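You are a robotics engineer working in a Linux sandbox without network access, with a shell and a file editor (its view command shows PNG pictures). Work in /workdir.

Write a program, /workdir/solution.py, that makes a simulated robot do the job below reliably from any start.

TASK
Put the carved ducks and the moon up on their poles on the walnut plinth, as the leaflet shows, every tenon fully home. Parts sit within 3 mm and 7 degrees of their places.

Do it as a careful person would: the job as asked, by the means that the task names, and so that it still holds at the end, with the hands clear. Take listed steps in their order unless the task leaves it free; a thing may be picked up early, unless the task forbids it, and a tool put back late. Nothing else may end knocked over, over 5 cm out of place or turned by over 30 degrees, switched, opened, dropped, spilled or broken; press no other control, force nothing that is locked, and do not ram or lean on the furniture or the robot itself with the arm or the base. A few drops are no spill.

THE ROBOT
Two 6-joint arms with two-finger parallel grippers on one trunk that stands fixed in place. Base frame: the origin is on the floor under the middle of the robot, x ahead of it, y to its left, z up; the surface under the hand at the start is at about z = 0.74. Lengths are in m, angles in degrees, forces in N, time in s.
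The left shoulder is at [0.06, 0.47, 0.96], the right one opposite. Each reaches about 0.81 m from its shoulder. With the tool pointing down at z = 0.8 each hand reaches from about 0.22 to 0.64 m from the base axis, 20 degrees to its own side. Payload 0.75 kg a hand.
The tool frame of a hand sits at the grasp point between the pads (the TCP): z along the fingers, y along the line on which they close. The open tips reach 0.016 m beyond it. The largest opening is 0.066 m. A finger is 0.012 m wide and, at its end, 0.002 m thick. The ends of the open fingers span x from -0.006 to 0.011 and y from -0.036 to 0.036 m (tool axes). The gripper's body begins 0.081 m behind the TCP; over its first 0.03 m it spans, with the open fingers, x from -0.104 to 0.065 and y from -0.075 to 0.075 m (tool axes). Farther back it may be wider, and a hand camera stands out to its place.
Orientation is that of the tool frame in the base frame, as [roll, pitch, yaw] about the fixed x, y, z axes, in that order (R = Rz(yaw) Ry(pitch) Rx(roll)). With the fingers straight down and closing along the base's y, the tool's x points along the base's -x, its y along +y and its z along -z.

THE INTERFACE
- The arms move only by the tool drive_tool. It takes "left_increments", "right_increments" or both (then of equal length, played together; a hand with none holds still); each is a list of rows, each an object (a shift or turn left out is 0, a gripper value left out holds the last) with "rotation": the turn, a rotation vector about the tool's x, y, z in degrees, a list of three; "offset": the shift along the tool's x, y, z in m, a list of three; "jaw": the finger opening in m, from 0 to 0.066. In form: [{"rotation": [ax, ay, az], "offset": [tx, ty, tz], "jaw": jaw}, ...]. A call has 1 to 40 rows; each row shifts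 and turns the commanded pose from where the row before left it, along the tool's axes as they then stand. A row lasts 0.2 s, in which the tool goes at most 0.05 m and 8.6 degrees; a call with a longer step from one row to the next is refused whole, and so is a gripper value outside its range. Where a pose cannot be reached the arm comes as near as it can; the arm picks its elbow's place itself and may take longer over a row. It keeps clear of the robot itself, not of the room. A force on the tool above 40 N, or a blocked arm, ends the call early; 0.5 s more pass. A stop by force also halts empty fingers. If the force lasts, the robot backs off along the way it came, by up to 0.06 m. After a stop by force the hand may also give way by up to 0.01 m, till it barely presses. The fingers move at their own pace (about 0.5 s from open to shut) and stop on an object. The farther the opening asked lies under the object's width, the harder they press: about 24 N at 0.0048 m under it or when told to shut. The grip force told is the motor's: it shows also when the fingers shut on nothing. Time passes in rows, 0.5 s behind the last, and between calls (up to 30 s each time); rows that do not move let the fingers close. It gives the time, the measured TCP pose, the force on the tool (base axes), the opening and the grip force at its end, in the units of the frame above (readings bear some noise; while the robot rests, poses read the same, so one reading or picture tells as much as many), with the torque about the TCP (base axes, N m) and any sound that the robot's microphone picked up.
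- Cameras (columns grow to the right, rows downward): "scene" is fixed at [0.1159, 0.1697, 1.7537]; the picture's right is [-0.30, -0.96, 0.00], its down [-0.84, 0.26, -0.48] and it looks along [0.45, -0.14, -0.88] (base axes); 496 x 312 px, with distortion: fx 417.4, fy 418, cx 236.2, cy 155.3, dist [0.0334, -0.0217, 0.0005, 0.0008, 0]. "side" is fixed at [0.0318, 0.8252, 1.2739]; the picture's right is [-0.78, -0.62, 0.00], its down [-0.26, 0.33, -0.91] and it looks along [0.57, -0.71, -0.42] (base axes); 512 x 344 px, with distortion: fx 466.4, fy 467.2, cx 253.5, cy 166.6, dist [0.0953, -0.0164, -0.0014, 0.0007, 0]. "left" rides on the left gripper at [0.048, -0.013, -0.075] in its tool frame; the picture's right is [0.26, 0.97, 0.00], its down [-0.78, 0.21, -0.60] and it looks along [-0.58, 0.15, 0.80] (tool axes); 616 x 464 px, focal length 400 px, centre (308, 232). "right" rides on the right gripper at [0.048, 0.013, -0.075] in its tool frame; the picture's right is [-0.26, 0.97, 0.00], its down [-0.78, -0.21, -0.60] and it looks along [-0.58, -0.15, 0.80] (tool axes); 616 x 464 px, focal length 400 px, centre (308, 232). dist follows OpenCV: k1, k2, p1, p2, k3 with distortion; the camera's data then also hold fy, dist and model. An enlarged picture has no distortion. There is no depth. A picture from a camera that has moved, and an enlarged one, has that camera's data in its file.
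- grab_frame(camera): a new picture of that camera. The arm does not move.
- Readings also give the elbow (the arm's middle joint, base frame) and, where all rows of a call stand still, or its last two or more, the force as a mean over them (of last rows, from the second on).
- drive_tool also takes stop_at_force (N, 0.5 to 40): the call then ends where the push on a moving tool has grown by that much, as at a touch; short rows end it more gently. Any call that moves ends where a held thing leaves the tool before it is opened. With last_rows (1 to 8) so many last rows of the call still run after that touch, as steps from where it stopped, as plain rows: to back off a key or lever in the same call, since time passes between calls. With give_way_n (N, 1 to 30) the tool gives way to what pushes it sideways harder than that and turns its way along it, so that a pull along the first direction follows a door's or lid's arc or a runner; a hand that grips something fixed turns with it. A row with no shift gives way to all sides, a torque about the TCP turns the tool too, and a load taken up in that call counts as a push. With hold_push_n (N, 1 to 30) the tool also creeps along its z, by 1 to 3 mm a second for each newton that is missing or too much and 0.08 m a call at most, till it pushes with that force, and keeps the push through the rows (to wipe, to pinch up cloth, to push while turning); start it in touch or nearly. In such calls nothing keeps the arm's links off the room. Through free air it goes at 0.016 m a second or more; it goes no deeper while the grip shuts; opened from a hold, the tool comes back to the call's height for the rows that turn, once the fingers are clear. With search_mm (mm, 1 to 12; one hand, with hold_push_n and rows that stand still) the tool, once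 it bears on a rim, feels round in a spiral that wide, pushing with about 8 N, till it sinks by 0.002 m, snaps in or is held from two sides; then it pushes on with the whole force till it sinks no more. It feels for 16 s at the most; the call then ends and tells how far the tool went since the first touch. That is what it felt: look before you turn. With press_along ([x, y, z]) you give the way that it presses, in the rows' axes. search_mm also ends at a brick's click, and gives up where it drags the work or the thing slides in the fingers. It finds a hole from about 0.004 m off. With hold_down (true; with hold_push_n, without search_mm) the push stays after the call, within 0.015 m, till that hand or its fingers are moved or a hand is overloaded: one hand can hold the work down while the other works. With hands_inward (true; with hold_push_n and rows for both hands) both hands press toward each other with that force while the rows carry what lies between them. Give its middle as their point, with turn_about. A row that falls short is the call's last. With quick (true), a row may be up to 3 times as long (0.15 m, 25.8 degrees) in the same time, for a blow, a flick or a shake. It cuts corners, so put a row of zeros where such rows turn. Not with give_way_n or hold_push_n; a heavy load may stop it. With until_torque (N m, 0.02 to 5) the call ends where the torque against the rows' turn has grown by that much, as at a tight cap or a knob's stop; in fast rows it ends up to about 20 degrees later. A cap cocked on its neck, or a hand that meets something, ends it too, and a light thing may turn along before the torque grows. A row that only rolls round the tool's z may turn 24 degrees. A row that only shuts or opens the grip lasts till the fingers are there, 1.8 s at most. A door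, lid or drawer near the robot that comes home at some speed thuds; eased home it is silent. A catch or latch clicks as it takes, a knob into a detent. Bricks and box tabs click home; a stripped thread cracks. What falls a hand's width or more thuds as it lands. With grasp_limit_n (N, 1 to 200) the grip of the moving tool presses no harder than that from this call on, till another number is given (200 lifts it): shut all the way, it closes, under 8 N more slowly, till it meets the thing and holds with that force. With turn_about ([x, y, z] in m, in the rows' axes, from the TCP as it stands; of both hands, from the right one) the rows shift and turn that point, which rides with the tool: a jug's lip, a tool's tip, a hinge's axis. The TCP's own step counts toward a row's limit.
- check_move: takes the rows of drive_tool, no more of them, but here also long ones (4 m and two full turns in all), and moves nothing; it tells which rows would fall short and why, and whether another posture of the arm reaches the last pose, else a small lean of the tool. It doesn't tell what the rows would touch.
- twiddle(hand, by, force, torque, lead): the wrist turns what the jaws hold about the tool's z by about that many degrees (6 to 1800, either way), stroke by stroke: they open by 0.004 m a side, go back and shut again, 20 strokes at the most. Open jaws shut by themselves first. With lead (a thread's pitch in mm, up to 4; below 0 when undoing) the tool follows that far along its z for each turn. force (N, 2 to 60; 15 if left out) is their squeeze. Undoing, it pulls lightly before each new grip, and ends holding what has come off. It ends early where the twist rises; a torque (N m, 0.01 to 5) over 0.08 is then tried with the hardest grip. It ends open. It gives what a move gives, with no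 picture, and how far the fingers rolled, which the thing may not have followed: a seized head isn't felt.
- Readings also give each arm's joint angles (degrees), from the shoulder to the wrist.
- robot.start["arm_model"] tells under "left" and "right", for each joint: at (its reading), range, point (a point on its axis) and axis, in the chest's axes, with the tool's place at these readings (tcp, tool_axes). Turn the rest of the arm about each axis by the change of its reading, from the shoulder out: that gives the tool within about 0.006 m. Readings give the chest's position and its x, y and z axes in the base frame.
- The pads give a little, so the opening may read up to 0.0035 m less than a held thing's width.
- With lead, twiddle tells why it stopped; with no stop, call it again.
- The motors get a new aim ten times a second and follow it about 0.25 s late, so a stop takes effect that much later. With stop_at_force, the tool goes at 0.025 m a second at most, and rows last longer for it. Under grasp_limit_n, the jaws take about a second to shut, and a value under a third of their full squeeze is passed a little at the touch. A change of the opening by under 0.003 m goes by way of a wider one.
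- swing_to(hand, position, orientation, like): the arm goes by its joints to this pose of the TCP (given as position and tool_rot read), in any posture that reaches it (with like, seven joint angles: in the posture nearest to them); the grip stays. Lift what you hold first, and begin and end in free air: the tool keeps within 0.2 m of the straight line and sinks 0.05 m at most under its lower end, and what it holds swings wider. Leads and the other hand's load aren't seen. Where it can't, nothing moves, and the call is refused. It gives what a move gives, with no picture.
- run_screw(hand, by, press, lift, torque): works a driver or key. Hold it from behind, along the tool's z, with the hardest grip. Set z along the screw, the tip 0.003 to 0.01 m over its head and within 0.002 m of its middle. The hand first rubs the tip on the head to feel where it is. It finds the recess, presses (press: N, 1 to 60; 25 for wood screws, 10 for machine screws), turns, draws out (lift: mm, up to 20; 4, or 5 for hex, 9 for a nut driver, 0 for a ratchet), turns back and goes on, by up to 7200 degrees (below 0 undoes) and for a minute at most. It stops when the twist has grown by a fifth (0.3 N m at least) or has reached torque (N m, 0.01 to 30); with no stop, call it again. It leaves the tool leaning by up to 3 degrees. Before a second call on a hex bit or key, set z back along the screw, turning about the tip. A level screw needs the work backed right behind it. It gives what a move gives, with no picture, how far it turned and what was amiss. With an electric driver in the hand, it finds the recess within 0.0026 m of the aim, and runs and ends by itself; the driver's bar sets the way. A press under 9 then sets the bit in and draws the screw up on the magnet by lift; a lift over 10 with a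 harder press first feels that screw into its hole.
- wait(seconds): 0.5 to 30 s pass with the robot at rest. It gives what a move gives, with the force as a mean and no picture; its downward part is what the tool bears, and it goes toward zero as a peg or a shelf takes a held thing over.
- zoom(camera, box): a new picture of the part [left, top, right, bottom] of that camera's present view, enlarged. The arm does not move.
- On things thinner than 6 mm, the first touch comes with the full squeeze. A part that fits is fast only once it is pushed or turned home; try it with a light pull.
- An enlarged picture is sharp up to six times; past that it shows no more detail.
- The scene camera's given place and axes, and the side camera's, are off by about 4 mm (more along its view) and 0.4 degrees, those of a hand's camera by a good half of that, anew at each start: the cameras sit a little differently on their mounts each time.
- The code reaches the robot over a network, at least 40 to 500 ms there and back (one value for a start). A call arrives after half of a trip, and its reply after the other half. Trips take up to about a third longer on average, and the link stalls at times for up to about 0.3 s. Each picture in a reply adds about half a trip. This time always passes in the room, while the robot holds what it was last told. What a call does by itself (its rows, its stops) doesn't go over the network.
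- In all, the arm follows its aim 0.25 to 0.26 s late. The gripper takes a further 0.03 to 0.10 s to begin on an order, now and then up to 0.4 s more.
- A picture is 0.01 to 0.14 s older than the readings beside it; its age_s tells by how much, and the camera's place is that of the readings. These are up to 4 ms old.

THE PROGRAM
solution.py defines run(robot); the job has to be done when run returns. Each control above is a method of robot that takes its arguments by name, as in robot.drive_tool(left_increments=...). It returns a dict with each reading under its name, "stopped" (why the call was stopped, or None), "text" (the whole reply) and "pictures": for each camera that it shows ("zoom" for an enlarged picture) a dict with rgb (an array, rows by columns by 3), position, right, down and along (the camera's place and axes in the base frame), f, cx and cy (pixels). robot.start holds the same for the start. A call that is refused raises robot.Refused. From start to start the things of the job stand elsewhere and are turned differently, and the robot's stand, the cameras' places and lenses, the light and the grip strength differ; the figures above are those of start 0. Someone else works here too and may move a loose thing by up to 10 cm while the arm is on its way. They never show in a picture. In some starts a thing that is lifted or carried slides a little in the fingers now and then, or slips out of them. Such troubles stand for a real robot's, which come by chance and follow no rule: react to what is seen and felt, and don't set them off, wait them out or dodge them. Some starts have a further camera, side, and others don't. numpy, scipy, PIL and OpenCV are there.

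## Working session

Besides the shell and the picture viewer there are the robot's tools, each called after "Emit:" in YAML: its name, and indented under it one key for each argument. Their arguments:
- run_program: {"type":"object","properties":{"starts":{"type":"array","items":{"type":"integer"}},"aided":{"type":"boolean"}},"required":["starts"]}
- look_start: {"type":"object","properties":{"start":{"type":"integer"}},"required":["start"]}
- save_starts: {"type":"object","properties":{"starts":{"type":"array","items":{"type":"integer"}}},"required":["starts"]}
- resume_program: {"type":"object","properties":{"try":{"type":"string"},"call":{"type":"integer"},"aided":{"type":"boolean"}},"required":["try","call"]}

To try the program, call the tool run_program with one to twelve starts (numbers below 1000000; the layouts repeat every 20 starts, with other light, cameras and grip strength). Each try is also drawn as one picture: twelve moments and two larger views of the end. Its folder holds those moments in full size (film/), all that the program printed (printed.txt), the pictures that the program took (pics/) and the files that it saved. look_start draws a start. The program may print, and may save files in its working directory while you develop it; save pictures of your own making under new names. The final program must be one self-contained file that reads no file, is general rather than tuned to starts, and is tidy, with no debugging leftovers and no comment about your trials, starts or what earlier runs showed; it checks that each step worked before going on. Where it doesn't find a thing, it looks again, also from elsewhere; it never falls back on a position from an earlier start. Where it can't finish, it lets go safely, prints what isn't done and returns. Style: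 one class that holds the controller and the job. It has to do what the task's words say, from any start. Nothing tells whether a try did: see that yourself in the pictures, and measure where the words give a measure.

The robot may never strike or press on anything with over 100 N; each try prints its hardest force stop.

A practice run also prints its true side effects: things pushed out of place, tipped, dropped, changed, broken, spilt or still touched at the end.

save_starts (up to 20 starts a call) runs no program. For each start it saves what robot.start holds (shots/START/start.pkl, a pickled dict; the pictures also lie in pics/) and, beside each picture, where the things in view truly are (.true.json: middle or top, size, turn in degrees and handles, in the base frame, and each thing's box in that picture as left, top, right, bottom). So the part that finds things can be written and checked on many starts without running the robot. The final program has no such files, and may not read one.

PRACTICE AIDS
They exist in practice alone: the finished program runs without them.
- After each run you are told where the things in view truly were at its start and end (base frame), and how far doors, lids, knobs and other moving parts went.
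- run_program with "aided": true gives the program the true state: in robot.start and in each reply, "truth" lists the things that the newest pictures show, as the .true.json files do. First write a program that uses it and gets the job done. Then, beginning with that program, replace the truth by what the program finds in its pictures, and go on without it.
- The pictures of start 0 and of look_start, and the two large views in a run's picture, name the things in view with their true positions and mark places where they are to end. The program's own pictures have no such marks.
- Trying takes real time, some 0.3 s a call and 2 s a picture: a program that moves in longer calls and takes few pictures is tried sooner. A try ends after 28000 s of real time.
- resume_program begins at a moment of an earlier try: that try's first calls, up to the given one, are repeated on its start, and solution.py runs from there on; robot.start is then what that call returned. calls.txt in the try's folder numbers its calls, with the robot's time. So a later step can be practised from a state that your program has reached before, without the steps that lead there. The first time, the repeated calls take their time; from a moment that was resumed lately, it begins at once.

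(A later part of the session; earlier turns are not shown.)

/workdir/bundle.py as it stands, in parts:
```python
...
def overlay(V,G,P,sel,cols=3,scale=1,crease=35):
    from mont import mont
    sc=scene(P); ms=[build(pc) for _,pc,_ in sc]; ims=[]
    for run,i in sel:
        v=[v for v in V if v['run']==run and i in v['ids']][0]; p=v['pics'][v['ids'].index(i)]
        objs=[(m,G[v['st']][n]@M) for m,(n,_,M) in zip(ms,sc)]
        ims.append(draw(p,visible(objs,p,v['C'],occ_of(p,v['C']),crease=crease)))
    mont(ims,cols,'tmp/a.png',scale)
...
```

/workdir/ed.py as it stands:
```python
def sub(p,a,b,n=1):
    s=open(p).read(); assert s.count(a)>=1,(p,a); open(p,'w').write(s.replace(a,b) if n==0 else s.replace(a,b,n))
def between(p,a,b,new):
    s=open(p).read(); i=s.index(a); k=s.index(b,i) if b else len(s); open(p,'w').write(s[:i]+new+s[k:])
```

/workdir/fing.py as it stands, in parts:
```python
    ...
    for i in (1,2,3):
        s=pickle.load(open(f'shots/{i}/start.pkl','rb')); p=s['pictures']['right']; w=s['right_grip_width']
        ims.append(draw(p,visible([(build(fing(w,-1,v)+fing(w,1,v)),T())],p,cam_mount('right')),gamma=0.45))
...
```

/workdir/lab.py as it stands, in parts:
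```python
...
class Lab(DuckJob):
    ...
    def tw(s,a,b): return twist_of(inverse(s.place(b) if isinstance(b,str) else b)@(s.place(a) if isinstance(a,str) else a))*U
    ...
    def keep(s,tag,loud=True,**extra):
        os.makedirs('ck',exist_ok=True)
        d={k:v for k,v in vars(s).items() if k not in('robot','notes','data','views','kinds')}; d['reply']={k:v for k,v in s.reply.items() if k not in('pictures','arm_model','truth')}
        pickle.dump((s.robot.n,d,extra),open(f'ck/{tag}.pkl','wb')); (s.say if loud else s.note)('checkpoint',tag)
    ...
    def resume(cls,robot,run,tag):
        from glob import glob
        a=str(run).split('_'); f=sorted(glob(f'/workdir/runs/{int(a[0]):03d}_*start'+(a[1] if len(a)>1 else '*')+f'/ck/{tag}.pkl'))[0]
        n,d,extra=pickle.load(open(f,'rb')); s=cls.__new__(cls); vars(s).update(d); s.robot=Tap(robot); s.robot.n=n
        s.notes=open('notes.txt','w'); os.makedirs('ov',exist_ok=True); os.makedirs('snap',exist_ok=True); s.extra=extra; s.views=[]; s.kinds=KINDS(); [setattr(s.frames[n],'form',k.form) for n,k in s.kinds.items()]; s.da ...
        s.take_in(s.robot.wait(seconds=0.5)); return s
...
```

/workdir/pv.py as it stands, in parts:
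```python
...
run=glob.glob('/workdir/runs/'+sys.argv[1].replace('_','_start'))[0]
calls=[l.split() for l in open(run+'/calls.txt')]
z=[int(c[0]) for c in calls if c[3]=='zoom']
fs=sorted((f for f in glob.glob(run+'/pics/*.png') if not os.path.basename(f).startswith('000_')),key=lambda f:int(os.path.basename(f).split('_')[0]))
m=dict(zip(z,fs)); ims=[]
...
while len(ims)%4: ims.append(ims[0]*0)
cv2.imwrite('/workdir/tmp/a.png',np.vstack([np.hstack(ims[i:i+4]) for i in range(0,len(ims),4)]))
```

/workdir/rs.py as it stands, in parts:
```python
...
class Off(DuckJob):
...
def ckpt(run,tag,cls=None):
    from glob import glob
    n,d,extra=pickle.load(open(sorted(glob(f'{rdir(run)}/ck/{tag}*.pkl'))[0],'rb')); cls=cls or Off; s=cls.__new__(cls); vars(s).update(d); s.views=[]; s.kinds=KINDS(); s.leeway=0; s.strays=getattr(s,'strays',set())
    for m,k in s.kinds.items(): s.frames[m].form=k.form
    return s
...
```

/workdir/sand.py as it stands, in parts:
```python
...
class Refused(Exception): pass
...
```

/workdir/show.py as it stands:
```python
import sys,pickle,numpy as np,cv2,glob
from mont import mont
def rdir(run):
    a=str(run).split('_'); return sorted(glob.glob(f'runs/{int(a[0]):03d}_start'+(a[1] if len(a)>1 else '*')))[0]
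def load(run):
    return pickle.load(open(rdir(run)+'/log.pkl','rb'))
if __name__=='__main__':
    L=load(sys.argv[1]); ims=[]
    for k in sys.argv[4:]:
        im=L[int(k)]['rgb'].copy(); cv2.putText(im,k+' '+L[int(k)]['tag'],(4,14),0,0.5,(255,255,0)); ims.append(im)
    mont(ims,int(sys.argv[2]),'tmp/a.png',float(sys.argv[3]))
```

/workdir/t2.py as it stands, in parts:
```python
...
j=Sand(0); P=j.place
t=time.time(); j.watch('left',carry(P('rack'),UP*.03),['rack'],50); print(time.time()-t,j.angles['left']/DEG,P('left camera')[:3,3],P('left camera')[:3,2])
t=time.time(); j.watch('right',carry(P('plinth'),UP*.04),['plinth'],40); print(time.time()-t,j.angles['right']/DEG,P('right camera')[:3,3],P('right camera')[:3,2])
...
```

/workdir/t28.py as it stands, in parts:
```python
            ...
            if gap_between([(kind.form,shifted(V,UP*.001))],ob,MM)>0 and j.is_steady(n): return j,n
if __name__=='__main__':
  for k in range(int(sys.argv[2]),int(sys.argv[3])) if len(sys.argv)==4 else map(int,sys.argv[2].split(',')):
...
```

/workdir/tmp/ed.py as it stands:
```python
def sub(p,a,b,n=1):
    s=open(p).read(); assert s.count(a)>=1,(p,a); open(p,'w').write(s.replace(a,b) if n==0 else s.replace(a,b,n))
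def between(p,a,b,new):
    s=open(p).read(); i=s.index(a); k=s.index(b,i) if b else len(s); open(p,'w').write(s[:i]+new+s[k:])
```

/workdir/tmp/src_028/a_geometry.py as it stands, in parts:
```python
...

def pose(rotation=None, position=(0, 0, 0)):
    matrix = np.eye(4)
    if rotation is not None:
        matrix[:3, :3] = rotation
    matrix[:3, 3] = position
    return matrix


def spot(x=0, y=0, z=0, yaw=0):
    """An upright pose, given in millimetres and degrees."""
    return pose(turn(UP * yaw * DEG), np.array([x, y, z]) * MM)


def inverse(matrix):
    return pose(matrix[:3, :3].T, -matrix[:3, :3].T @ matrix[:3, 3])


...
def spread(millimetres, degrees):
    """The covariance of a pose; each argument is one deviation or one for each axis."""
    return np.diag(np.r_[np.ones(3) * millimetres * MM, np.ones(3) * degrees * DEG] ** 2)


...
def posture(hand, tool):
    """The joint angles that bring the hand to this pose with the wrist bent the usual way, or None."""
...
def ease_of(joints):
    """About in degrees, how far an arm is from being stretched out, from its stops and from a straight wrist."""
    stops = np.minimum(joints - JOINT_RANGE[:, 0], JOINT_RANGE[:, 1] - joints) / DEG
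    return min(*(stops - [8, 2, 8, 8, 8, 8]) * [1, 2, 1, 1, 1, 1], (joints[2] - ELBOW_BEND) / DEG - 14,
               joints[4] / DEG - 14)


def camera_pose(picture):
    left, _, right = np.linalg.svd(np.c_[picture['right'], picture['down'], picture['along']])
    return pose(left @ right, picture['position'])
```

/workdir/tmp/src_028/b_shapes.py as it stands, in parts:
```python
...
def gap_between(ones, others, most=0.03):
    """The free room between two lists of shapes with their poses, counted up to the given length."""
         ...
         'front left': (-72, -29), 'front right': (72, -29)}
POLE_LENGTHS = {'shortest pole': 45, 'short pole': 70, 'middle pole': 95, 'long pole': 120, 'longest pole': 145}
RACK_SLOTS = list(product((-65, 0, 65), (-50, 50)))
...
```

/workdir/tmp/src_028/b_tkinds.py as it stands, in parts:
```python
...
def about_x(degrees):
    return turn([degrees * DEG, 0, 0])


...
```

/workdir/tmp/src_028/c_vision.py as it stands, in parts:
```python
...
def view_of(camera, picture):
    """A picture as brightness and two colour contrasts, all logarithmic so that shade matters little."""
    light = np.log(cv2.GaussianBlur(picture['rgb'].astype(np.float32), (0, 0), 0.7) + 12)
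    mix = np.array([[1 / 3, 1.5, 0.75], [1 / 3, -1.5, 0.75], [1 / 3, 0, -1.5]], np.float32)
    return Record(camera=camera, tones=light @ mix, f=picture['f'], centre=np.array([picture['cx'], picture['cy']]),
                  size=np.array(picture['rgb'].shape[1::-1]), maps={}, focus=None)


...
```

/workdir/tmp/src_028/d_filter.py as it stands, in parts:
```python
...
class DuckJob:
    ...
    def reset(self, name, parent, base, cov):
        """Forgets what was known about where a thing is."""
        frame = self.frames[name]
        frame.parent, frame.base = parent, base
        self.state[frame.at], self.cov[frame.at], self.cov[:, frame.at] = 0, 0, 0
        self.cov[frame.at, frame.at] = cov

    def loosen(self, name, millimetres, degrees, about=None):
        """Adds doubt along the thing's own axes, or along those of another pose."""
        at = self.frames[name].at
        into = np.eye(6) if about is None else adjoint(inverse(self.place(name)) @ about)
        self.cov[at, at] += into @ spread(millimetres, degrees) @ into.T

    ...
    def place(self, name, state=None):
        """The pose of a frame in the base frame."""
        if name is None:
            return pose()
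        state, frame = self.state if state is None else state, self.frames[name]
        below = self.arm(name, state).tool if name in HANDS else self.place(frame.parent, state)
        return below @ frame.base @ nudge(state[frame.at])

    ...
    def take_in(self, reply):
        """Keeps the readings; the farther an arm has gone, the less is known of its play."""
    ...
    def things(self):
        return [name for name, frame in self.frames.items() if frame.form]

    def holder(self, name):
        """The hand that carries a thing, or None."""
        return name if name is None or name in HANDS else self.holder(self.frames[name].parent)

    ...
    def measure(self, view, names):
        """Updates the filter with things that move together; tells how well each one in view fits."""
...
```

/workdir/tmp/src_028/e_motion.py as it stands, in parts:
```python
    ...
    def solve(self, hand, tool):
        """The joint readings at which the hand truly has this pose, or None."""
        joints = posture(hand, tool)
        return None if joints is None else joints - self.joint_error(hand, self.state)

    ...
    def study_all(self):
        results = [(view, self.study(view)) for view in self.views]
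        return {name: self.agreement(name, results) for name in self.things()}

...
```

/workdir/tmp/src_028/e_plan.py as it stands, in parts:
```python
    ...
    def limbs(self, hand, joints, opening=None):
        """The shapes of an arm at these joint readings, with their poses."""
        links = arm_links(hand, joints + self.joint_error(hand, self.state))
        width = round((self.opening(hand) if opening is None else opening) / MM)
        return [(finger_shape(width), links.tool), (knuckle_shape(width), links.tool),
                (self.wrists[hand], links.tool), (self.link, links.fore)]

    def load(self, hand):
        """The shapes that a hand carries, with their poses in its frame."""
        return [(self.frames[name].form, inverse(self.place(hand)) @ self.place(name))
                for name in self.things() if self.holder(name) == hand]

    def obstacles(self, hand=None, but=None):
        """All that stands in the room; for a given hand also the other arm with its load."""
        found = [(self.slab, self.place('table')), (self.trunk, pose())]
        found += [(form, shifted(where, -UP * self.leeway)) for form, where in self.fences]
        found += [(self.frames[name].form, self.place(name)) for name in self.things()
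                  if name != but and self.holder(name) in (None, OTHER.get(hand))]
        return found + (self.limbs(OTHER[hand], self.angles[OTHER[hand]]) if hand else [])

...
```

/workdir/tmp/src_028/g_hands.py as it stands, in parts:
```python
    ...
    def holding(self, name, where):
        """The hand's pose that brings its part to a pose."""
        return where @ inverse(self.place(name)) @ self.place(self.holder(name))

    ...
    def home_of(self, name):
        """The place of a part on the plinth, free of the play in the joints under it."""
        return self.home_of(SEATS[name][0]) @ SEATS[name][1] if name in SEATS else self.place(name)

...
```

```bash
cd /workdir; cat rs.py; cat dbg.py | head -40; grep -n -A32 "install black body" runs/029_start75/notes.txt | cut -c1-190 | grep -v measure | head -60
```

```text
"restore a filter snapshot offline"
import pickle,ov
from lab import *
from show import rdir
class Off(DuckJob):
    tw=Lab.tw; sd=Lab.sd
_J={}
def restore(run,k,which='after'):
    d=ov.snap(run,k); S=d[which]
    if not _J: _J[0]=Off(Record(start=pickle.load(open('/workdir/shots/0/start.pkl','rb')))); _J[1]={n:f.form for n,f in _J[0].frames.items()}
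    j=copy.copy(_J[0]); forms=_J[1]; j.slots={}; j.tones={}
    j.frames={n:Record(parent=p,base=b,at=at,form=forms.get(n)) for n,(p,b,at) in S['frames'].items()}
    j.state,j.cov,j.reply,j.angles,j.aim=S['state'].copy(),S['cov'].copy(),S['reply'],S['angles'],S['aim']
    return j,view(run,k)
def view(run,k):
    d=ov.snap(run,k); v=view_of(d['camera'],d['pic']); v.pic=d['pic']; return v
def rect(j,v,n,z,xs,ys,s=10):
    X,Y=np.meshgrid(np.arange(*xs,1/s),np.arange(*ys,1/s)); P=np.stack([X,Y,X*0+z],-1)*MM
    uv=project(v,carry(inverse(j.place(v.camera+' camera'))@j.place(n),P)).astype(np.float32)
    return cv2.remap(v.pic['rgb'],uv,None,cv2.INTER_CUBIC)
def ckpt(run,tag,cls=None):
    from glob import glob
    n,d,extra=pickle.load(open(sorted(glob(f'{rdir(run)}/ck/{tag}*.pkl'))[0],'rb')); cls=cls or Off; s=cls.__new__(cls); vars(s).update(d); s.views=[]; s.kinds=KINDS(); s.leeway=0; s.strays=getattr(s,'strays',set())
    for m,k in s.kinds.items(): s.frames[m].form=k.form
    return s
def why(j,n,hand,hold,where):
    names=['table','trunk']+['fB','fR','fP'][:len(j.fences)]+[m for m in j.things() if m!=n]; ob=j.obstacles(but=n); T=where@hold.pose; res=[]
    for sn,st in(('at',T),('back',backed(T)),('up',shifted(T,UP*LOW_LIFT))):
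        for ln,l in zip(('fing','knu','wrist','link'),j.limbs(hand,j.solve(hand,st),hold.width+SPARE)):
            for nm,o in zip(names,ob): res.append((gap_between([l],[o])*1000,sn,ln,nm))
    res.sort(); seen=set(); out=[]
    for g,sn,ln,nm in res:
        if (ln,nm) not in seen and g<8: seen.add((ln,nm)); out.append(f'{ln}/{nm}/{sn}:{g:.0f}')
    return min(r[0] for r in res),' '.join(out[:3])
def table(j,n,where,top=7):
    L=[]; c=[0,0]
    for hand,hold in product(HANDS,j.kinds[n].grips):
        T=where@hold.pose
        if T[2,2]<.3 and j.strain(hand,T,j.angles[hand],LOW_LIFT)<np.inf:
            c[0]+=1
            if j.fits(n,hold): c[1]+=1; l=j.limbs(hand,j.solve(hand,T),hold.width+SPARE); L.append((min(gap_between(l,j.obstacles(but=n)),.004)*1000-hold.cost,hand,hold))
    print(n,c)
    for g,hand,hold in sorted(L,key=lambda e:-e[0])[:top]: print('  ',hand,np.array(hold.point),(where@hold.pose)[:3,2],why(j,n,hand,hold,where)[1])
import numpy as np, cv2
def overlay(job,view,rgb,names=None,scale=1,gamma=0.75,state=None,text=''):
    im=cv2.resize((255*(rgb/255.)**gamma).astype(np.uint8),None,fx=scale,fy=scale,interpolation=cv2.INTER_CUBIC)
    for n,S in job.edges_of(view,names or job.things(),job.state if state is None else state).items():
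        for uv,t,s in zip(S.pixels,S.span*0.22,S.rim):
            c=(uv+0.5)*scale-0.5
            cv2.line(im,tuple(int(v) for v in (c-t*scale)*8),tuple(int(v) for v in(c+t*scale)*8),(0,255,0) if s else (255,0,255),1,cv2.LINE_AA,3)
    if text: cv2.putText(im,text,(4,14),0,0.45,(0,0,0),3); cv2.putText(im,text,(4,14),0,0.45,(255,255,0))
    return im
411:[535] ===== install black body t=857
412-[535] route black body 4.9s cost 8.5 right (10, 0, 14) [ 0.   -0.26 -0.97] -> left (26, 0, 15.4)
413-[535] grasp black body right
414-[539] pic 153 right f400 0.4s plinth:69 board:78 blackB:83 cherryB:90
415-[543] pic 154 right f400 0.7s board:74 blackB:83 cherryB:90
416-[551] shut [-0.44 -0.52 -1.1   0.15  0.03 -0.11] [1.9 2.2 0. ] [-0.09  0.15  0.02] 30.4 32.8
417-[557] pic 155 right f400 1.0s board:77 cherryB:91 blackB:88
418-[557] in hand [ 0.11  0.01 -0.55 -0.28 -0.05 -0.23] [0.18 0.19 0.48 0.36 0.34 0.17] 30.4 32.9
419-[557] route black body 2.2s cost 7.7 right None [ 0.01 -0.26 -0.97] -> left (26, 0, 15.4)
420-[558] grasp black body left
421-[563] pic 156 left f400 1.9s plinth:87 board:87 middleP:80 paleB:87 shortP:75 cherryB:89 blackB:87
422-[563] pic 157 right f400 0.4s blackB:88
423-[568] pic 158 left f400 0.8s plinth:84 board:88 middleP:80 paleB:91 shortP:77 cherryB:89 blackB:82
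424-[568] pic 159 right f400 0.5s blackB:86
425-[573] shut [-0.17  1.09 -0.61 -0.05 -0.15 -0.09] [ 1.3 -1.3 -0.2] [ 0.18 -0.1   0.11] 27.400000000000002 33.0
426-[580] pic 160 left f400 1.2s plinth:75 board:86 middleP:85 shortP:82 cherryB:83 paleH:76 cherryH:90 blackB:87
427-[580] pic 161 right f400 0.6s blackB:91
428-[581] in hand [ 0.14  0.67  1.27  0.22  0.12 -0.06] [0.39 0.47 0.18 0.51 0.21 0.45] 27.400000000000002 32.7
429-[581] route black body 0.0s cost 2.7 left None [-0.17 -0.79 -0.59]
430-[581] mount black body
431-[581] checkpoint m_black_body
432-[587] pic 162 right f400 1.0s plinth:89 middleP:84 longestP:84 longP:75 paleB:79 moon:87 walnutB:79 shortP:82 shortestP:73 blackB:86
433-[587] pic 163 left f400 1.2s plinth:87 board:80 middleP:85 longestP:80 shortP:86 blackB:84
434-[587]    see [ 0.78 -2.78 33.33 -0.14  0.73 -0.1 ] [0.24 0.26 0.16 0.52 0.2  0.44]
435-[588]    glide [-2.11  2.5  24.15 -0.31  0.03 -0.96] [-3.2  2.9  3.7]
436-[589]    settle [ 0.42 -0.86 18.41  0.37 -0.17 -0.1 ] [-4.8  3.7  3.2]
437-[595] pic 164 right f1091 1.1s plinth:82 rack:91 middleP:91 longestP:83 longP:90 paleB:87 shortP:88 shortestP:88 blackB:87
438-[595] pic 165 left f400 1.0s plinth:89 board:85 middleP:89 longestP:82 paleB:87 shortP:87 blackB:84
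439-[595] pic 166 scene f2566 0.6s plinth:83 board:88 middleP:77 longestP:87 paleB:91 moon:90 shortP:81 blackB:89
440-[595] pic 167 side f2815 0.3s longestP:72 paleB:87 moon:89
441-[595]    see [ 0.44 -0.93 18.15 -0.06 -0.26  0.7 ] [0.17 0.16 0.12 0.34 0.15 0.27]
442-[596]    settle [ 1.13  1.04 16.44 -0.07  0.11 -0.37] [-5.6  3.2  3.8]
443-[597]    glide [-0.29  0.73 10.92  0.14  0.2  -0.43] [-5.5  4.   4.2]
```

```bash
cd /workdir && cat > t50.py <<'EOF'
from rs import *
import json,glob,os
run='/workdir/runs/028_start75'
calls=[l.split() for l in open(run+'/calls.txt')]
z=[int(c[0]) for c in calls if c[3]=='zoom']
fs=sorted((f for f in glob.glob(run+'/pics/*.png') if not os.path.basename(f).startswith('000_')),key=lambda f:int(os.path.basename(f).split('_')[0]))
m=dict(zip(z,fs))
def pic(k,cam):
    d=json.load(open(m[k].replace('.png','.json'))); d['rgb']=cv2.imread(m[k])[...,::-1].copy(); v=view_of(cam,d); v.pic=d; return v
def setup(k):
    j=ckpt('029_75','m_black_body'); j.views=[pic(k,'right'),pic(k+1,'left'),pic(k+2,'scene'),pic(k+3,'side')]
    for v in j.views[:2]:
        h=v.camera; j.angles[h]=posture(h,camera_pose(v.pic)@inverse(j.frames[h+' camera'].base))
        at=j.frames[h+' play'].at; j.cov[at,at]+=np.diag((1.5*JOINT_PLAY)**2)
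    j.reply['right_grip_width']=.066
    return j
if __name__=='__main__':
    j=setup(int(sys.argv[1])); n='black body'
    for v in j.views: print(v.camera,j.measure(v,[x for x in j.things() if not j.holder(x)]).values())
    seat=j.place('short pole')@SEATS[n][1]; out=[]
    for roll in range(-45,46,15):
      for yaw in (-12,0,12):
        where=seat@spot(z=18)@spot(z=14)@pose(about_x(roll))@spot(z=-14)@spot(26,yaw=yaw)@spot(-26)
        k=copy.copy(j); k.frames=copy.deepcopy({a:Record(**{**vars(f),'form':None}) for a,f in j.frames.items()})
        for a in k.frames: k.frames[a].form=j.frames[a].form
        k.state,k.cov=j.state.copy(),j.cov.copy()
        k.reset(n,'left',inverse(k.place('left'))@where,spread(2,6))
        for _ in range(2): sh=[k.measure(v,[n]).get(n,0) for v in k.views]
        print(roll,yaw,np.array(sh),k.tw(n,seat)); out.append((sum(sh),k))
    k=max(out,key=lambda e:e[0])[1]; print('best',k.tw(n,seat),'in hand',k.tw('left',n))
    ims=[overlay(k,v,v.pic['rgb'],gamma=.5) for v in k.views]; ims=[cv2.resize(i,(616,464)) for i in ims]
    cv2.imwrite('tmp/a.png',np.vstack([np.hstack(ims[:2]),np.hstack(ims[2:])])[...,::-1])
EOF
python3 t50.py 712 2>&1 | cut -c1-200
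```

```text
Traceback (most recent call last):
  File "/workdir/t50.py", line 18, in <module>
    j=setup(int(sys.argv[1])); n='black body'
  File "/workdir/t50.py", line 11, in setup
    j=ckpt('029_75','m_black_body'); j.views=[pic(k,'right'),pic(k+1,'left'),pic(k+2,'scene'),pic(k+3,'side')]
  File "/workdir/rs.py", line 23, in ckpt
    n,d,extra=pickle.load(open(sorted(glob(f'{rdir(run)}/ck/{tag}*.pkl'))[0],'rb')); cls=cls or Off; s=cls.__new__(cls); vars(s).update(d); s.views=[]; s.kinds=KINDS(); s.leeway=0; s.strays=getattr(s,
              ~~~~~~~~~~~^^^^^^^^^^^^^^^^^^^^^^^^^^^^^^^^^^^^^^^^^^^^^^^^^^^^^^^^^^
AttributeError: Can't get attribute 'Refused' on <module '__main__' from '/workdir/t50.py'>
```

View /workdir/tmp/a.png

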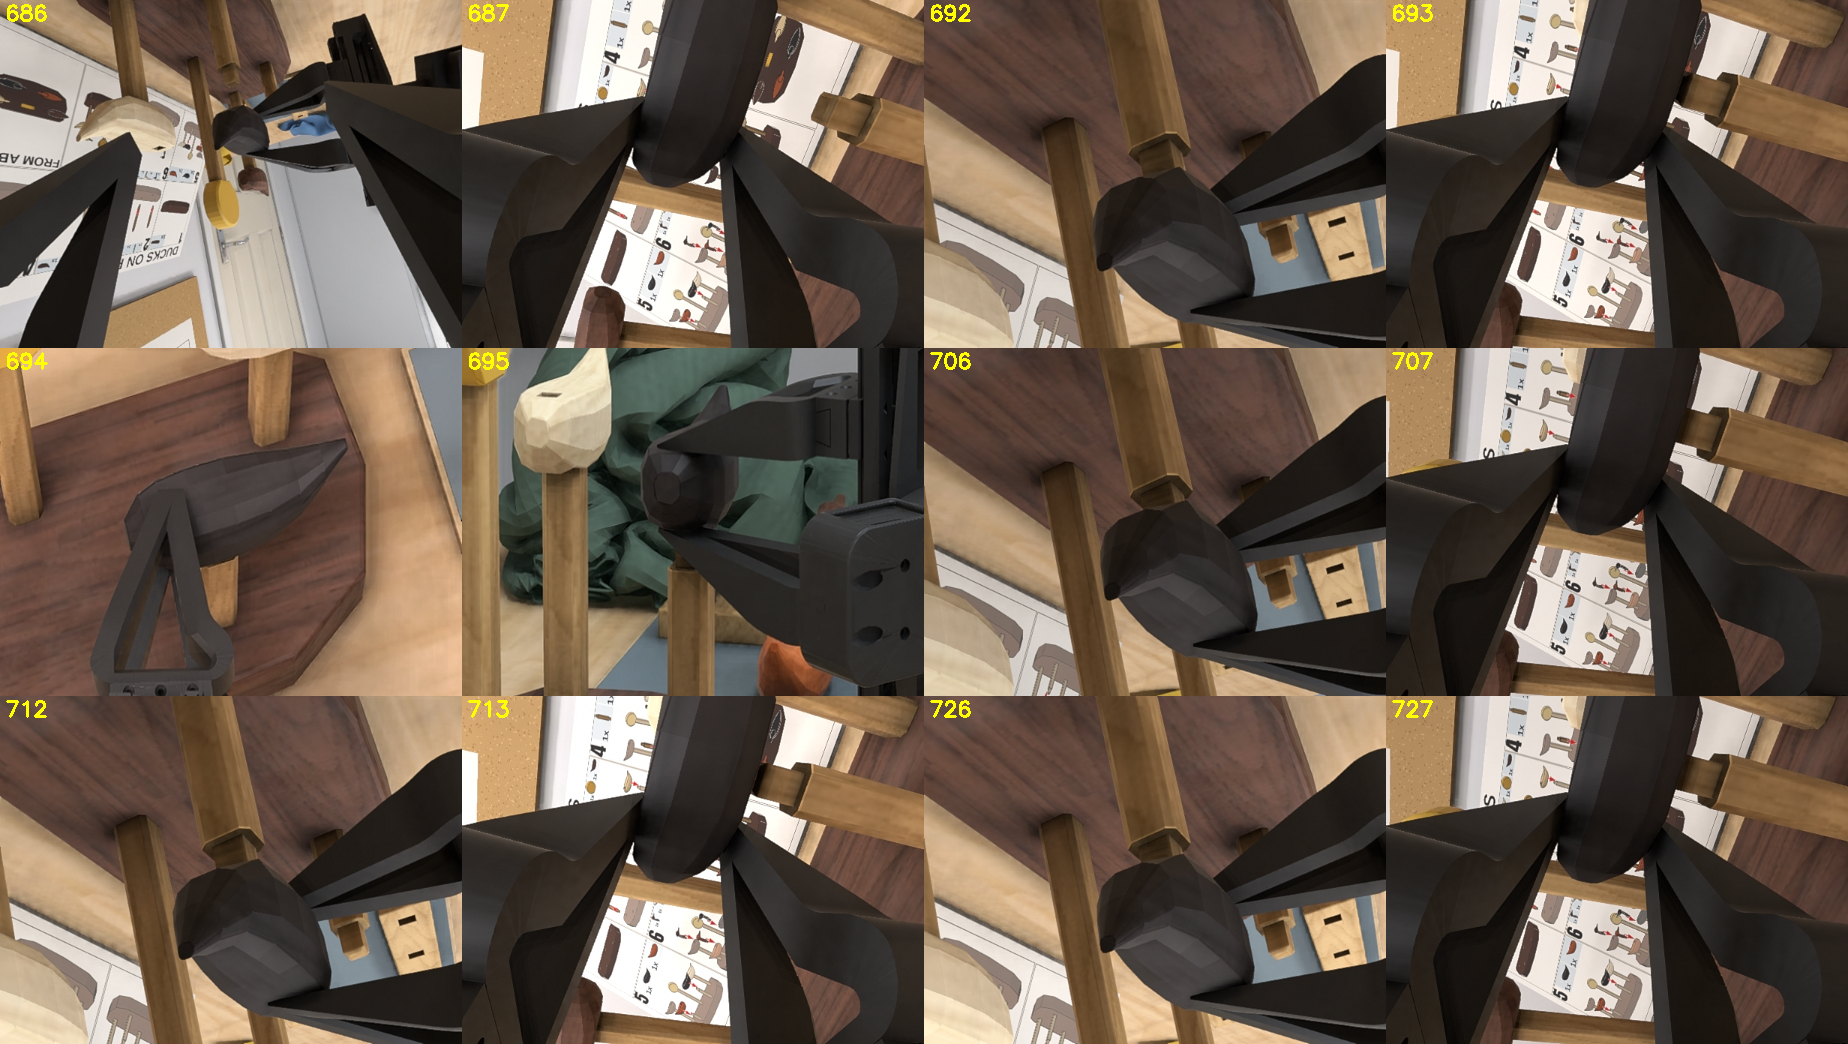

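```bash
cd /workdir && python3 - <<'EOF'
from ed import *
sub('rs.py','class Off(DuckJob):','import __main__\nclass Refused(Exception): pass\n__main__.Refused=Refused\nclass Off(DuckJob):')
sub('rs.py',"Off(Record(start=","Off(Record(Refused=Refused,start=")
sub('lab.py',"not in('robot','notes','data','views','kinds')","not in('robot','notes','data','views','kinds','troubles')")
sub('lab.py',"s.data=[]; s.leeway=0;","s.data=[]; s.troubles=(Setback,robot.Refused,ValueError); s.leeway=0;")
EOF
python3 t50.py 712 2>&1 | cut -c1-200
```

```text
right dict_values([np.float64(0.8618137735468063), np.float64(0.7031211209712577), np.float64(0.8920659318654094), np.float64(0.7985574783573246), np.float64(0.8207013812586046), np.float64(0.79699633
left dict_values([np.float64(0.9024367874232413), np.float64(0.7684875214450785), np.float64(0.7673218652868908), np.float64(0.8714763960166481), np.float64(0.650089579433031), np.float64(0.8962419187
scene dict_values([np.float64(0.8059547255102129), np.float64(0.8595240833022472), np.float64(0.7693573923169355), np.float64(0.8761174990734741), np.float64(0.7300161436401431), np.float64(0.87512241
side dict_values([np.float64(0.6825870385934677), np.float64(0.526101880395259), np.float64(0.7510587517001985), np.float64(0.7486979082752769), np.float64(0.8459738808949735), np.float64(0.8910343402
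-45 -12 [0.58 0.38 0.   0.44] [  0.54  -9.91  18.74 -50.54  -6.69 -10.11]
-45 0 [0.5  0.41 0.   0.32] [  0.58  -9.36  22.74 -54.83 -10.36  -4.21]
-45 12 [0.35 0.66 0.   0.  ] [ -1.06  -9.    22.41 -48.97  -3.24   5.23]
-30 -12 [0.34 0.59 0.   0.  ] [  1.56  -5.9   16.49 -20.9   -2.5   -2.82]
-30 0 [0.48 0.51 0.   0.36] [  0.49  -7.16  19.27 -31.87   1.15  -4.06]
-30 12 [0.   0.61 0.39 0.45] [  0.37  -9.56  19.55 -30.22  -1.94   7.48]
-15 -12 [0.74 0.87 0.87 0.83] [ 0.36  1.21 16.83 -1.03  0.17 -0.95]
-15 0 [0.83 0.87 0.89 0.86] [ 0.52  1.43 16.65 -0.04 -0.47 -0.67]
-15 12 [0.61 0.61 0.6  0.45] [  0.3   -0.55  18.25 -10.84  -0.81   0.24]
0 -12 [0.85 0.87 0.9  0.86] [ 0.55  1.47 16.68  0.17 -0.48 -0.72]
0 0 [0.85 0.87 0.9  0.86] [ 0.54  1.42 16.66  0.08 -0.45 -0.7 ]
0 12 [0.84 0.87 0.89 0.86] [ 0.47  1.33 16.63 -0.1  -0.41 -0.67]
15 -12 [0.45 0.57 0.35 0.44] [ 2.42  4.66 14.76 16.49 -2.99 -2.66]
15 0 [0.84 0.87 0.9  0.86] [ 0.53  1.42 16.67  0.17 -0.44 -0.73]
15 12 [0.55 0.88 0.89 0.87] [ 0.44  1.37 16.69  0.18 -0.45 -0.7 ]
30 -12 [0.47 0.   0.31 0.3 ] [ 0.96 11.31 21.55 42.31 -3.45 -6.37]
30 0 [0.45 0.53 0.   0.36] [ 2.7   8.99 18.43 28.62 -1.19 -6.78]
30 12 [0.   0.66 0.32 0.59] [ 1.28  3.55 14.82 17.99 -1.04  7.18]
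45 -12 [0.45 0.   0.   0.31] [-0.43 13.27 24.15 48.08 -5.01 -8.66]
45 0 [0.48 0.35 0.   0.34] [ 1.07 11.66 22.37 42.35 -1.96 -8.05]
45 12 [0.   0.57 0.   0.39] [ 2.06  7.57 17.66 47.17 -5.54  9.31]
best [ 0.54  1.42 16.66  0.08 -0.45 -0.7 ] in hand [  33.57    8.08   14.13  -15.96 -119.53  118.76]
```

```bash
cd /workdir && cat > t51.py <<'EOF'
from t50 import *
j=setup(712); n='black body'
for v in j.views: j.measure(v,[x for x in j.things() if not j.holder(x)])
seat=j.place('short pole')@SEATS[n][1]
j.reset(n,'left',inverse(j.place('left'))@seat@spot(z=17),spread(2,4))
for _ in range(2): sh=[j.measure(v,[n]).get(n,0) for v in j.views]
print(j.tw(n,seat),j.angles['left']/DEG,ease_of(j.angles['left']))
ims=[overlay(j,v,v.pic['rgb'],gamma=.5) for v in j.views]; ims=[cv2.resize(i,(616,464)) for i in ims]
cv2.imwrite('tmp/a.png',np.vstack([np.hstack(ims[:2]),np.hstack(ims[2:])])[...,::-1])
names=['table','trunk','fB','fR','fP']+[m for m in j.things() if m!=n]; ob=j.obstacles(but=n)
for h in (14,10,5,0):
    T=j.holding(n,seat@spot(z=h)); q=j.solve('left',T)
    print(h,q/DEG,[(ln,nm,round(gap_between([l],[o])*1000,1)) for ln,l in zip(('fing','knu','wrist','link'),j.limbs('left',q)) for nm,o in zip(names,ob) if gap_between([l],[o])<.02])
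for k in z:
    if 686<=k<=1200:
        d=json.load(open(m[k].replace('.png','.json')))
        if abs(d['f']-400)<1 and np.linalg.norm(np.array(d['position'])-j.views[1].pic['position'])<.04:
            j.angles['left']=posture('left',camera_pose(d)@inverse(j.frames['left camera'].base)); print(k,j.tw(n,seat).round(1),end=' | ')
EOF
python3 t51.py | cut -c1-3000
```

```text
[ 0.53  1.42 16.66  0.07 -0.44 -0.7 ] [  53.06   43.81  104.14 -139.51   65.29 -111.4 ] 27.4884397879675
14 [  53.26   44.62  103.33 -138.65   65.78 -111.37] [('fing', 'short pole', np.float64(7.3))]
10 [  53.26   45.26  103.11 -138.78   66.1  -111.05] [('fing', 'short pole', np.float64(5.6))]
5 [  53.26   46.05  102.83 -138.94   66.48 -110.67] [('fing', 'short pole', np.float64(5.0))]
0 [  53.26   46.86  102.54 -139.1    66.86 -110.3 ] [('fing', 'short pole', np.float64(5.0))]
687 [-0.7  0.2 41.5  1.3  2.  -0.9] | 693 [-0.8  0.  17.7  0.3  0.8 -0.4] | 707 [ 2.4  1.6 14.   1.4 -0.1 -0.8] | 713 [ 0.5  1.4 16.7  0.1 -0.4 -0.7] | 727 [ 2.9  0.5 14.   1.4 -0.5 -0.5] | 733 [ 2.   0.3 18.6  0.2 -0.6 -0.5] | 748 [ 0.4  1.9 14.3  0.8 -0.9 -0.8] | 754 [ 0.7  3.3 19.2  0.4 -0.  -0.5] | 769 [ 1.3  4.2 13.9  1.1 -0.6 -0.7] | 776 [-0.9  2.  19.8  0.1 -0.3 -0.6] | 790 [ 1.8  2.6 13.9  0.8 -0.8 -0.4] | 821 [ 5.4 -1.  30.2  2.2 -1.4 -0.1] | 827 [ 0.1  0.2 18.4  1.2  0.  -0.6] | 842 [ 0.6  1.8 13.7  0.8 -0.9 -0.6] | 848 [-1.1  3.4 19.1 -0.3 -0.8 -0.6] | 863 [ 1.2  3.2 13.8  0.7 -0.8 -0.6] | 870 [ 0.2  1.4 21.3 -0.6  0.  -0.5] | 884 [ 1.6  2.  13.9  0.8 -0.9 -0.6] | 890 [ 0.6  1.2 17.1 -0.3 -0.8 -0.6] | 904 [ 2.   0.7 13.8  0.3 -0.9 -0.5] | 910 [ 0.1  1.7 17.8 -0.4 -1.4 -0.9] | 925 [ 2.6  1.1 13.7  0.4 -1.1 -0.5] | 957 [ 6.2 -1.7 31.6  1.5 -1.6 -0.5] | 963 [-1.8  1.7 19.6  0.6 -0.5 -0.8] | 978 [-1.4  1.7 13.8  0.8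 -1.2 -0.8] | 984 [ 0.3  2.1 18.1  0.  -0.6 -0.6] | 999 [ 1.3  2.9 13.7  0.9 -1.3 -0.6] | 1005 [ 0.2  1.4 17.7 -0.5 -1.  -0.8] | 1019 [ 3.6  0.9 13.8  0.7 -1.1 -0.3] | 1025 [ 0.7  2.1 18.1 -0.2 -1.  -0.9] | 1041 [ 2.5  1.7 13.8  0.6 -1.2 -0.6] | 1047 [ 1.3  2.  17.9 -0.3 -1.2 -0.6] | 1063 [ 2.1  4.  13.9  0.5 -1.1 -0.8] | 1127 [ 1.8 -0.4 36.9  2.  -1.1 -0.6] | 1133 [-1.5  0.3 19.4  1.   0.3 -0.8] | 1147 [ 2.4  0.3 14.   0.4 -0.3  0.1] | 1153 [ 0.1  0.8 19.   0.1 -0.4 -0.4] | 1168 [ 1.9  1.5 14.   1.1 -0.4 -0.2] | 1174 [-1.4  1.6 18.5 -0.4 -0.5 -0. ] | 1184 [-1.4  1.1 -0.4 -0.2  0.2 -0.3] | 1191 [ 7.9 33.8 -0.2 -0.2  0.2 -0.3] | 
```

View /workdir/tmp/a.png

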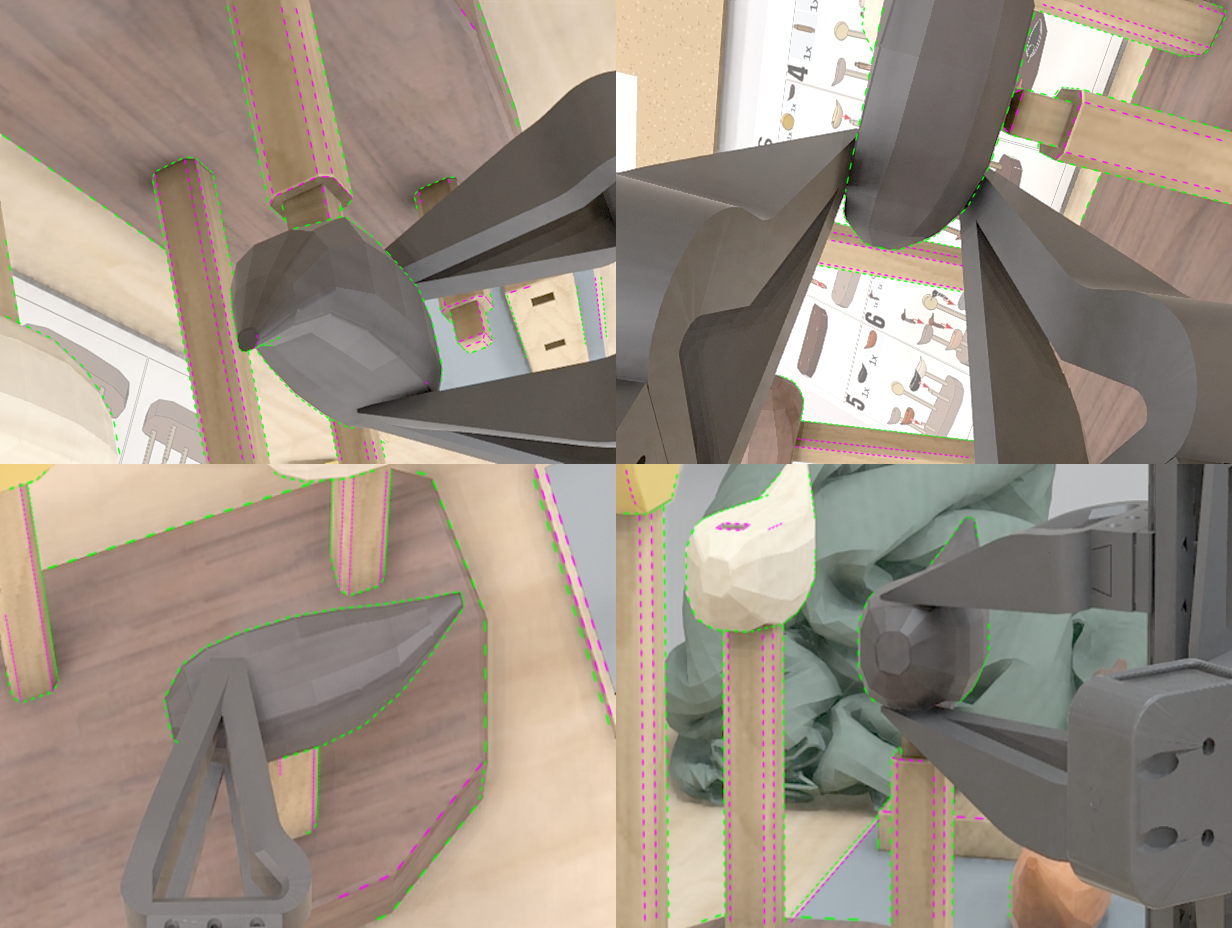

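```bash
cd /workdir && cat > t52.py <<'EOF'
from t50 import *
j=setup(692); n='black body'
for v in j.views: j.measure(v,[x for x in j.things() if not j.holder(x)])
seat=lambda: j.place('short pole')@SEATS[n][1]
j.reset(n,'left',inverse(j.place('left'))@seat()@spot(z=18),spread(2,4))
groups=[]
for k in z:
    if 692<=k<=1070:
        if groups and groups[-1][-1]==k-1: groups[-1].append(k)
        else: groups.append([k])
for g in groups:
    if len(g) not in(2,4): print(g); continue
    vs=[pic(k,c) for k,c in zip(g,('right','left','scene','side'))]
    qs={v.camera:posture(v.camera,camera_pose(v.pic)@inverse(j.frames[v.camera+' camera'].base)) for v in vs[:2]}
    if any(q is None for q in qs.values()) or np.abs(qs['left']-j.angles['left']).max()>.2: print(g,'skip'); continue
    j.joints=lambda h:qs[h]; j.take_in(j.reply); pre=j.tw(n,seat())
    j.loosen(n,[.6,.3,.6],[1,1.5,1],j.place('left')@pose(None,PAD)); j.views=vs; sh=j.study_all()
    print(g[0],len(g),pre[:3].round(1),j.tw(n,seat()).round(1),round(sh[n],2),j.tw('short pole',j.home_of('short pole')).round(1)[3:],(qs['left']/DEG).round(2))
EOF
python3 t52.py | cut -c1-200
```

```text
692 4 [ 0.  0. 18.] [-0.4  0.  17.2  0.3 -0.2  0.1] 0.87 [ 0.  -0.1  0. ] [  53.13   44.06  103.56 -139.07   65.3  -110.55]
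706 2 [ 3.   1.8 13.4] [ 2.   1.5 14.   1.5 -0.3 -0.3] 0.86 [ 0.  -0.1  0. ] [  52.8    43.38  104.64 -139.45   64.03 -110.74]
712 4 [ 0.3  1.4 16.6] [ 0.3  1.3 16.7  0.1 -0.5 -0.2] 0.87 [ 0.1 -0.1  0.1] [  53.06   43.81  104.14 -139.51   65.29 -111.4 ]
726 2 [ 2.6  0.5 14.1] [ 2.6  0.4 13.9  1.4 -0.6 -0.1] 0.86 [ 0.1 -0.1  0.1] [  52.82   43.4   104.4  -138.95   63.94 -111.48]
732 4 [ 1.7  0.2 18.4] [ 1.8  0.2 18.5  0.2 -0.7 -0.2] 0.87 [ 0.1 -0.1  0.1] [  52.88   43.39  104.3  -139.38   64.94 -111.78]
747 2 [ 0.3  1.9 14.2] [ 0.4  1.8 14.   0.6 -0.9 -0.4] 0.88 [ 0.1 -0.1  0.1] [  53.06   43.64  104.24 -139.26   64.39 -111.76]
753 4 [ 0.7  3.2 19. ] [ 0.6  3.3 19.4  0.4 -0.  -0.1] 0.87 [ 0.1 -0.1  0.1] [  53.34   43.21  104.52 -138.8    65.09 -111.36]
768 2 [ 1.3  4.2 14.1] [ 1.1  4.  14.1  1.  -0.6 -0.3] 0.87 [ 0.1 -0.1  0.1] [  53.27   43.43  104.72 -138.92   64.54 -111.45]
775 4 [-1.   2.  19.9] [-1.   1.9 20.   0.3 -0.2 -0.3] 0.88 [ 0.1 -0.1  0.1] [  53.27   43.4   104.08 -139.07   65.02 -111.68]
789 2 [ 1.7  2.5 14.1] [ 1.5  2.5 14.1  0.7 -0.7  0. ] 0.86 [ 0.1 -0.1  0.1] [  53.21   43.66  104.4  -138.75   64.77 -111.79]
[796, 797] skip
[800, 801, 802]
[805, 806, 807]
[809, 810, 811]
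[814, 815] skip
820 2 [ 5.3 -0.8 30.5] [ 5.7 -1.5 30.6  1.8 -1.3  0.7] 0.87 [ 0.1 -0.1  0.1] [  52.61   40.28  105.22 -137.48   61.46 -114.16]
826 4 [ 0.5 -0.1 18.8] [ 0.3 -0.2 18.8  1.5  0.3 -0.2] 0.87 [ 0.1 -0.1  0.1] [  52.94   43.15  104.05 -138.94   63.81 -111.37]
841 2 [ 0.8  1.4 14.2] [ 0.9  1.9 14.3  1.3 -0.5 -0.1] 0.87 [ 0.1 -0.1  0.1] [  53.11   43.77  104.14 -139.03   64.54 -111.83]
847 4 [-0.9  3.4 19.8] [-1.2  3.1 19.6  0.4 -0.4 -0.1] 0.88 [ 0.1 -0.1  0.1] [  53.48   43.55  104.15 -138.94   65.51 -112.19]
862 2 [ 1.   3.1 14.3] [ 1.2  3.2 14.4  1.2 -0.3 -0.1] 0.86 [ 0.1 -0.1  0.1] [  53.24   43.69  104.43 -138.95   64.85 -111.67]
869 4 [ 0.3  1.4 21.7] [ 0.3  1.1 21.7 -0.   0.4  0. ] 0.88 [ 0.1 -0.1  0.1] [  53.19   43.6   104.09 -139.36   65.92 -111.34]
883 2 [ 1.8  1.9 14.4] [ 1.5  1.8 14.2  1.2 -0.5 -0.1] 0.87 [ 0.1 -0.1  0.1] [  53.06   43.64  104.37 -139.09   64.61 -111.82]
889 4 [ 0.6  1.  17.4] [ 0.5  1.  17.5  0.2 -0.4 -0.2] 0.87 [ 0.1 -0.1  0.1] [  53.08   43.87  104.08 -139.5    65.57 -111.83]
903 2 [ 1.9  0.5 14.3] [ 2.1  0.5 14.2  0.8 -0.5  0. ] 0.87 [ 0.1 -0.1  0.1] [  52.95   44.    104.13 -139.36   65.15 -111.74]
909 4 [ 0.2  1.6 18.2] [-0.1  1.8 18.1  0.2 -0.9 -0.5] 0.87 [ 0.1 -0.1  0.1] [  53.06   43.65  104.22 -139.8    65.33 -112.33]
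924 2 [ 2.5  1.2 14.1] [ 2.6  0.9 14.1  0.8 -0.6  0.1] 0.88 [ 0.1 -0.1  0.1] [  52.93   43.83  104.34 -139.32   65.   -111.85]
[932, 933] skip
[935, 936, 937]
[940, 941, 942]
[944, 945, 946]
[949, 950] skip
956 2 [ 6.2 -1.6 31.9] [ 6.6 -2.6 32.1  1.3 -1.2  0.3] 0.86 [ 0.1 -0.1  0.1] [  52.33   40.24  105.45 -138.48   61.82 -113.99]
962 4 [-1.3  0.9 20.1] [-1.5  1.3 20.   1.   0.  -0.2] 0.89 [ 0.1 -0.1  0.1] [  53.2    43.21  103.98 -139.06   64.26 -111.99]
977 2 [-1.1  1.3 14.4] [-1.   1.5 14.2  1.2 -0.7 -0.2] 0.87 [ 0.1 -0.1  0.1] [  53.18   43.81  103.83 -139.06   64.21 -112.32]
983 4 [ 0.8  2.  18.4] [ 0.7  1.8 18.6  0.4 -0.  -0. ] 0.88 [ 0.  -0.1  0.1] [  53.17   43.56  104.26 -139.29   65.26 -111.7 ]
998 2 [ 1.7  2.7 14.1] [ 1.8  2.5 14.1  1.2 -0.7  0. ] 0.87 [ 0.1 -0.1  0.1] [  53.19   43.54  104.46 -138.91   64.5  -112.21]
1004 4 [ 0.8  1.  18.1] [ 0.4  1.1 18.2 -0.1 -0.5 -0.2] 0.87 [ 0.1 -0.1  0.1] [  53.06   43.83  104.11 -139.76   65.62 -112.01]
1018 2 [ 3.9  0.8 14.2] [ 3.7  0.4 14.3  1.1 -0.5  0.3] 0.88 [ 0.1 -0.1  0.1] [  52.9    43.63  104.47 -139.03   64.75 -111.99]
1024 4 [ 0.6  1.6 18.6] [ 0.8  2.  18.6  0.3 -0.4 -0.3] 0.87 [ 0.  -0.1  0.1] [  53.05   43.53  104.41 -139.78   65.34 -111.93]
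1040 2 [ 2.7  1.6 14.3] [ 2.6  1.3 14.3  0.9 -0.7  0. ] 0.86 [ 0.  -0.1  0.1] [  52.96   43.63  104.5  -139.3    64.73 -112.02]
1046 4 [ 1.3  1.6 18.4] [ 1.5  1.4 18.6  0.2 -0.6 -0. ] 0.87 [ 0.  -0.1  0.2] [  53.14   43.55  104.35 -139.32   65.43 -112.33]
1062 2 [ 2.4  3.5 14.5] [ 2.4  3.7 14.3  0.9 -0.5 -0.2] 0.87 [ 0.  -0.1  0.1] [  53.17   43.56  104.83 -139.36   65.06 -111.68]
```

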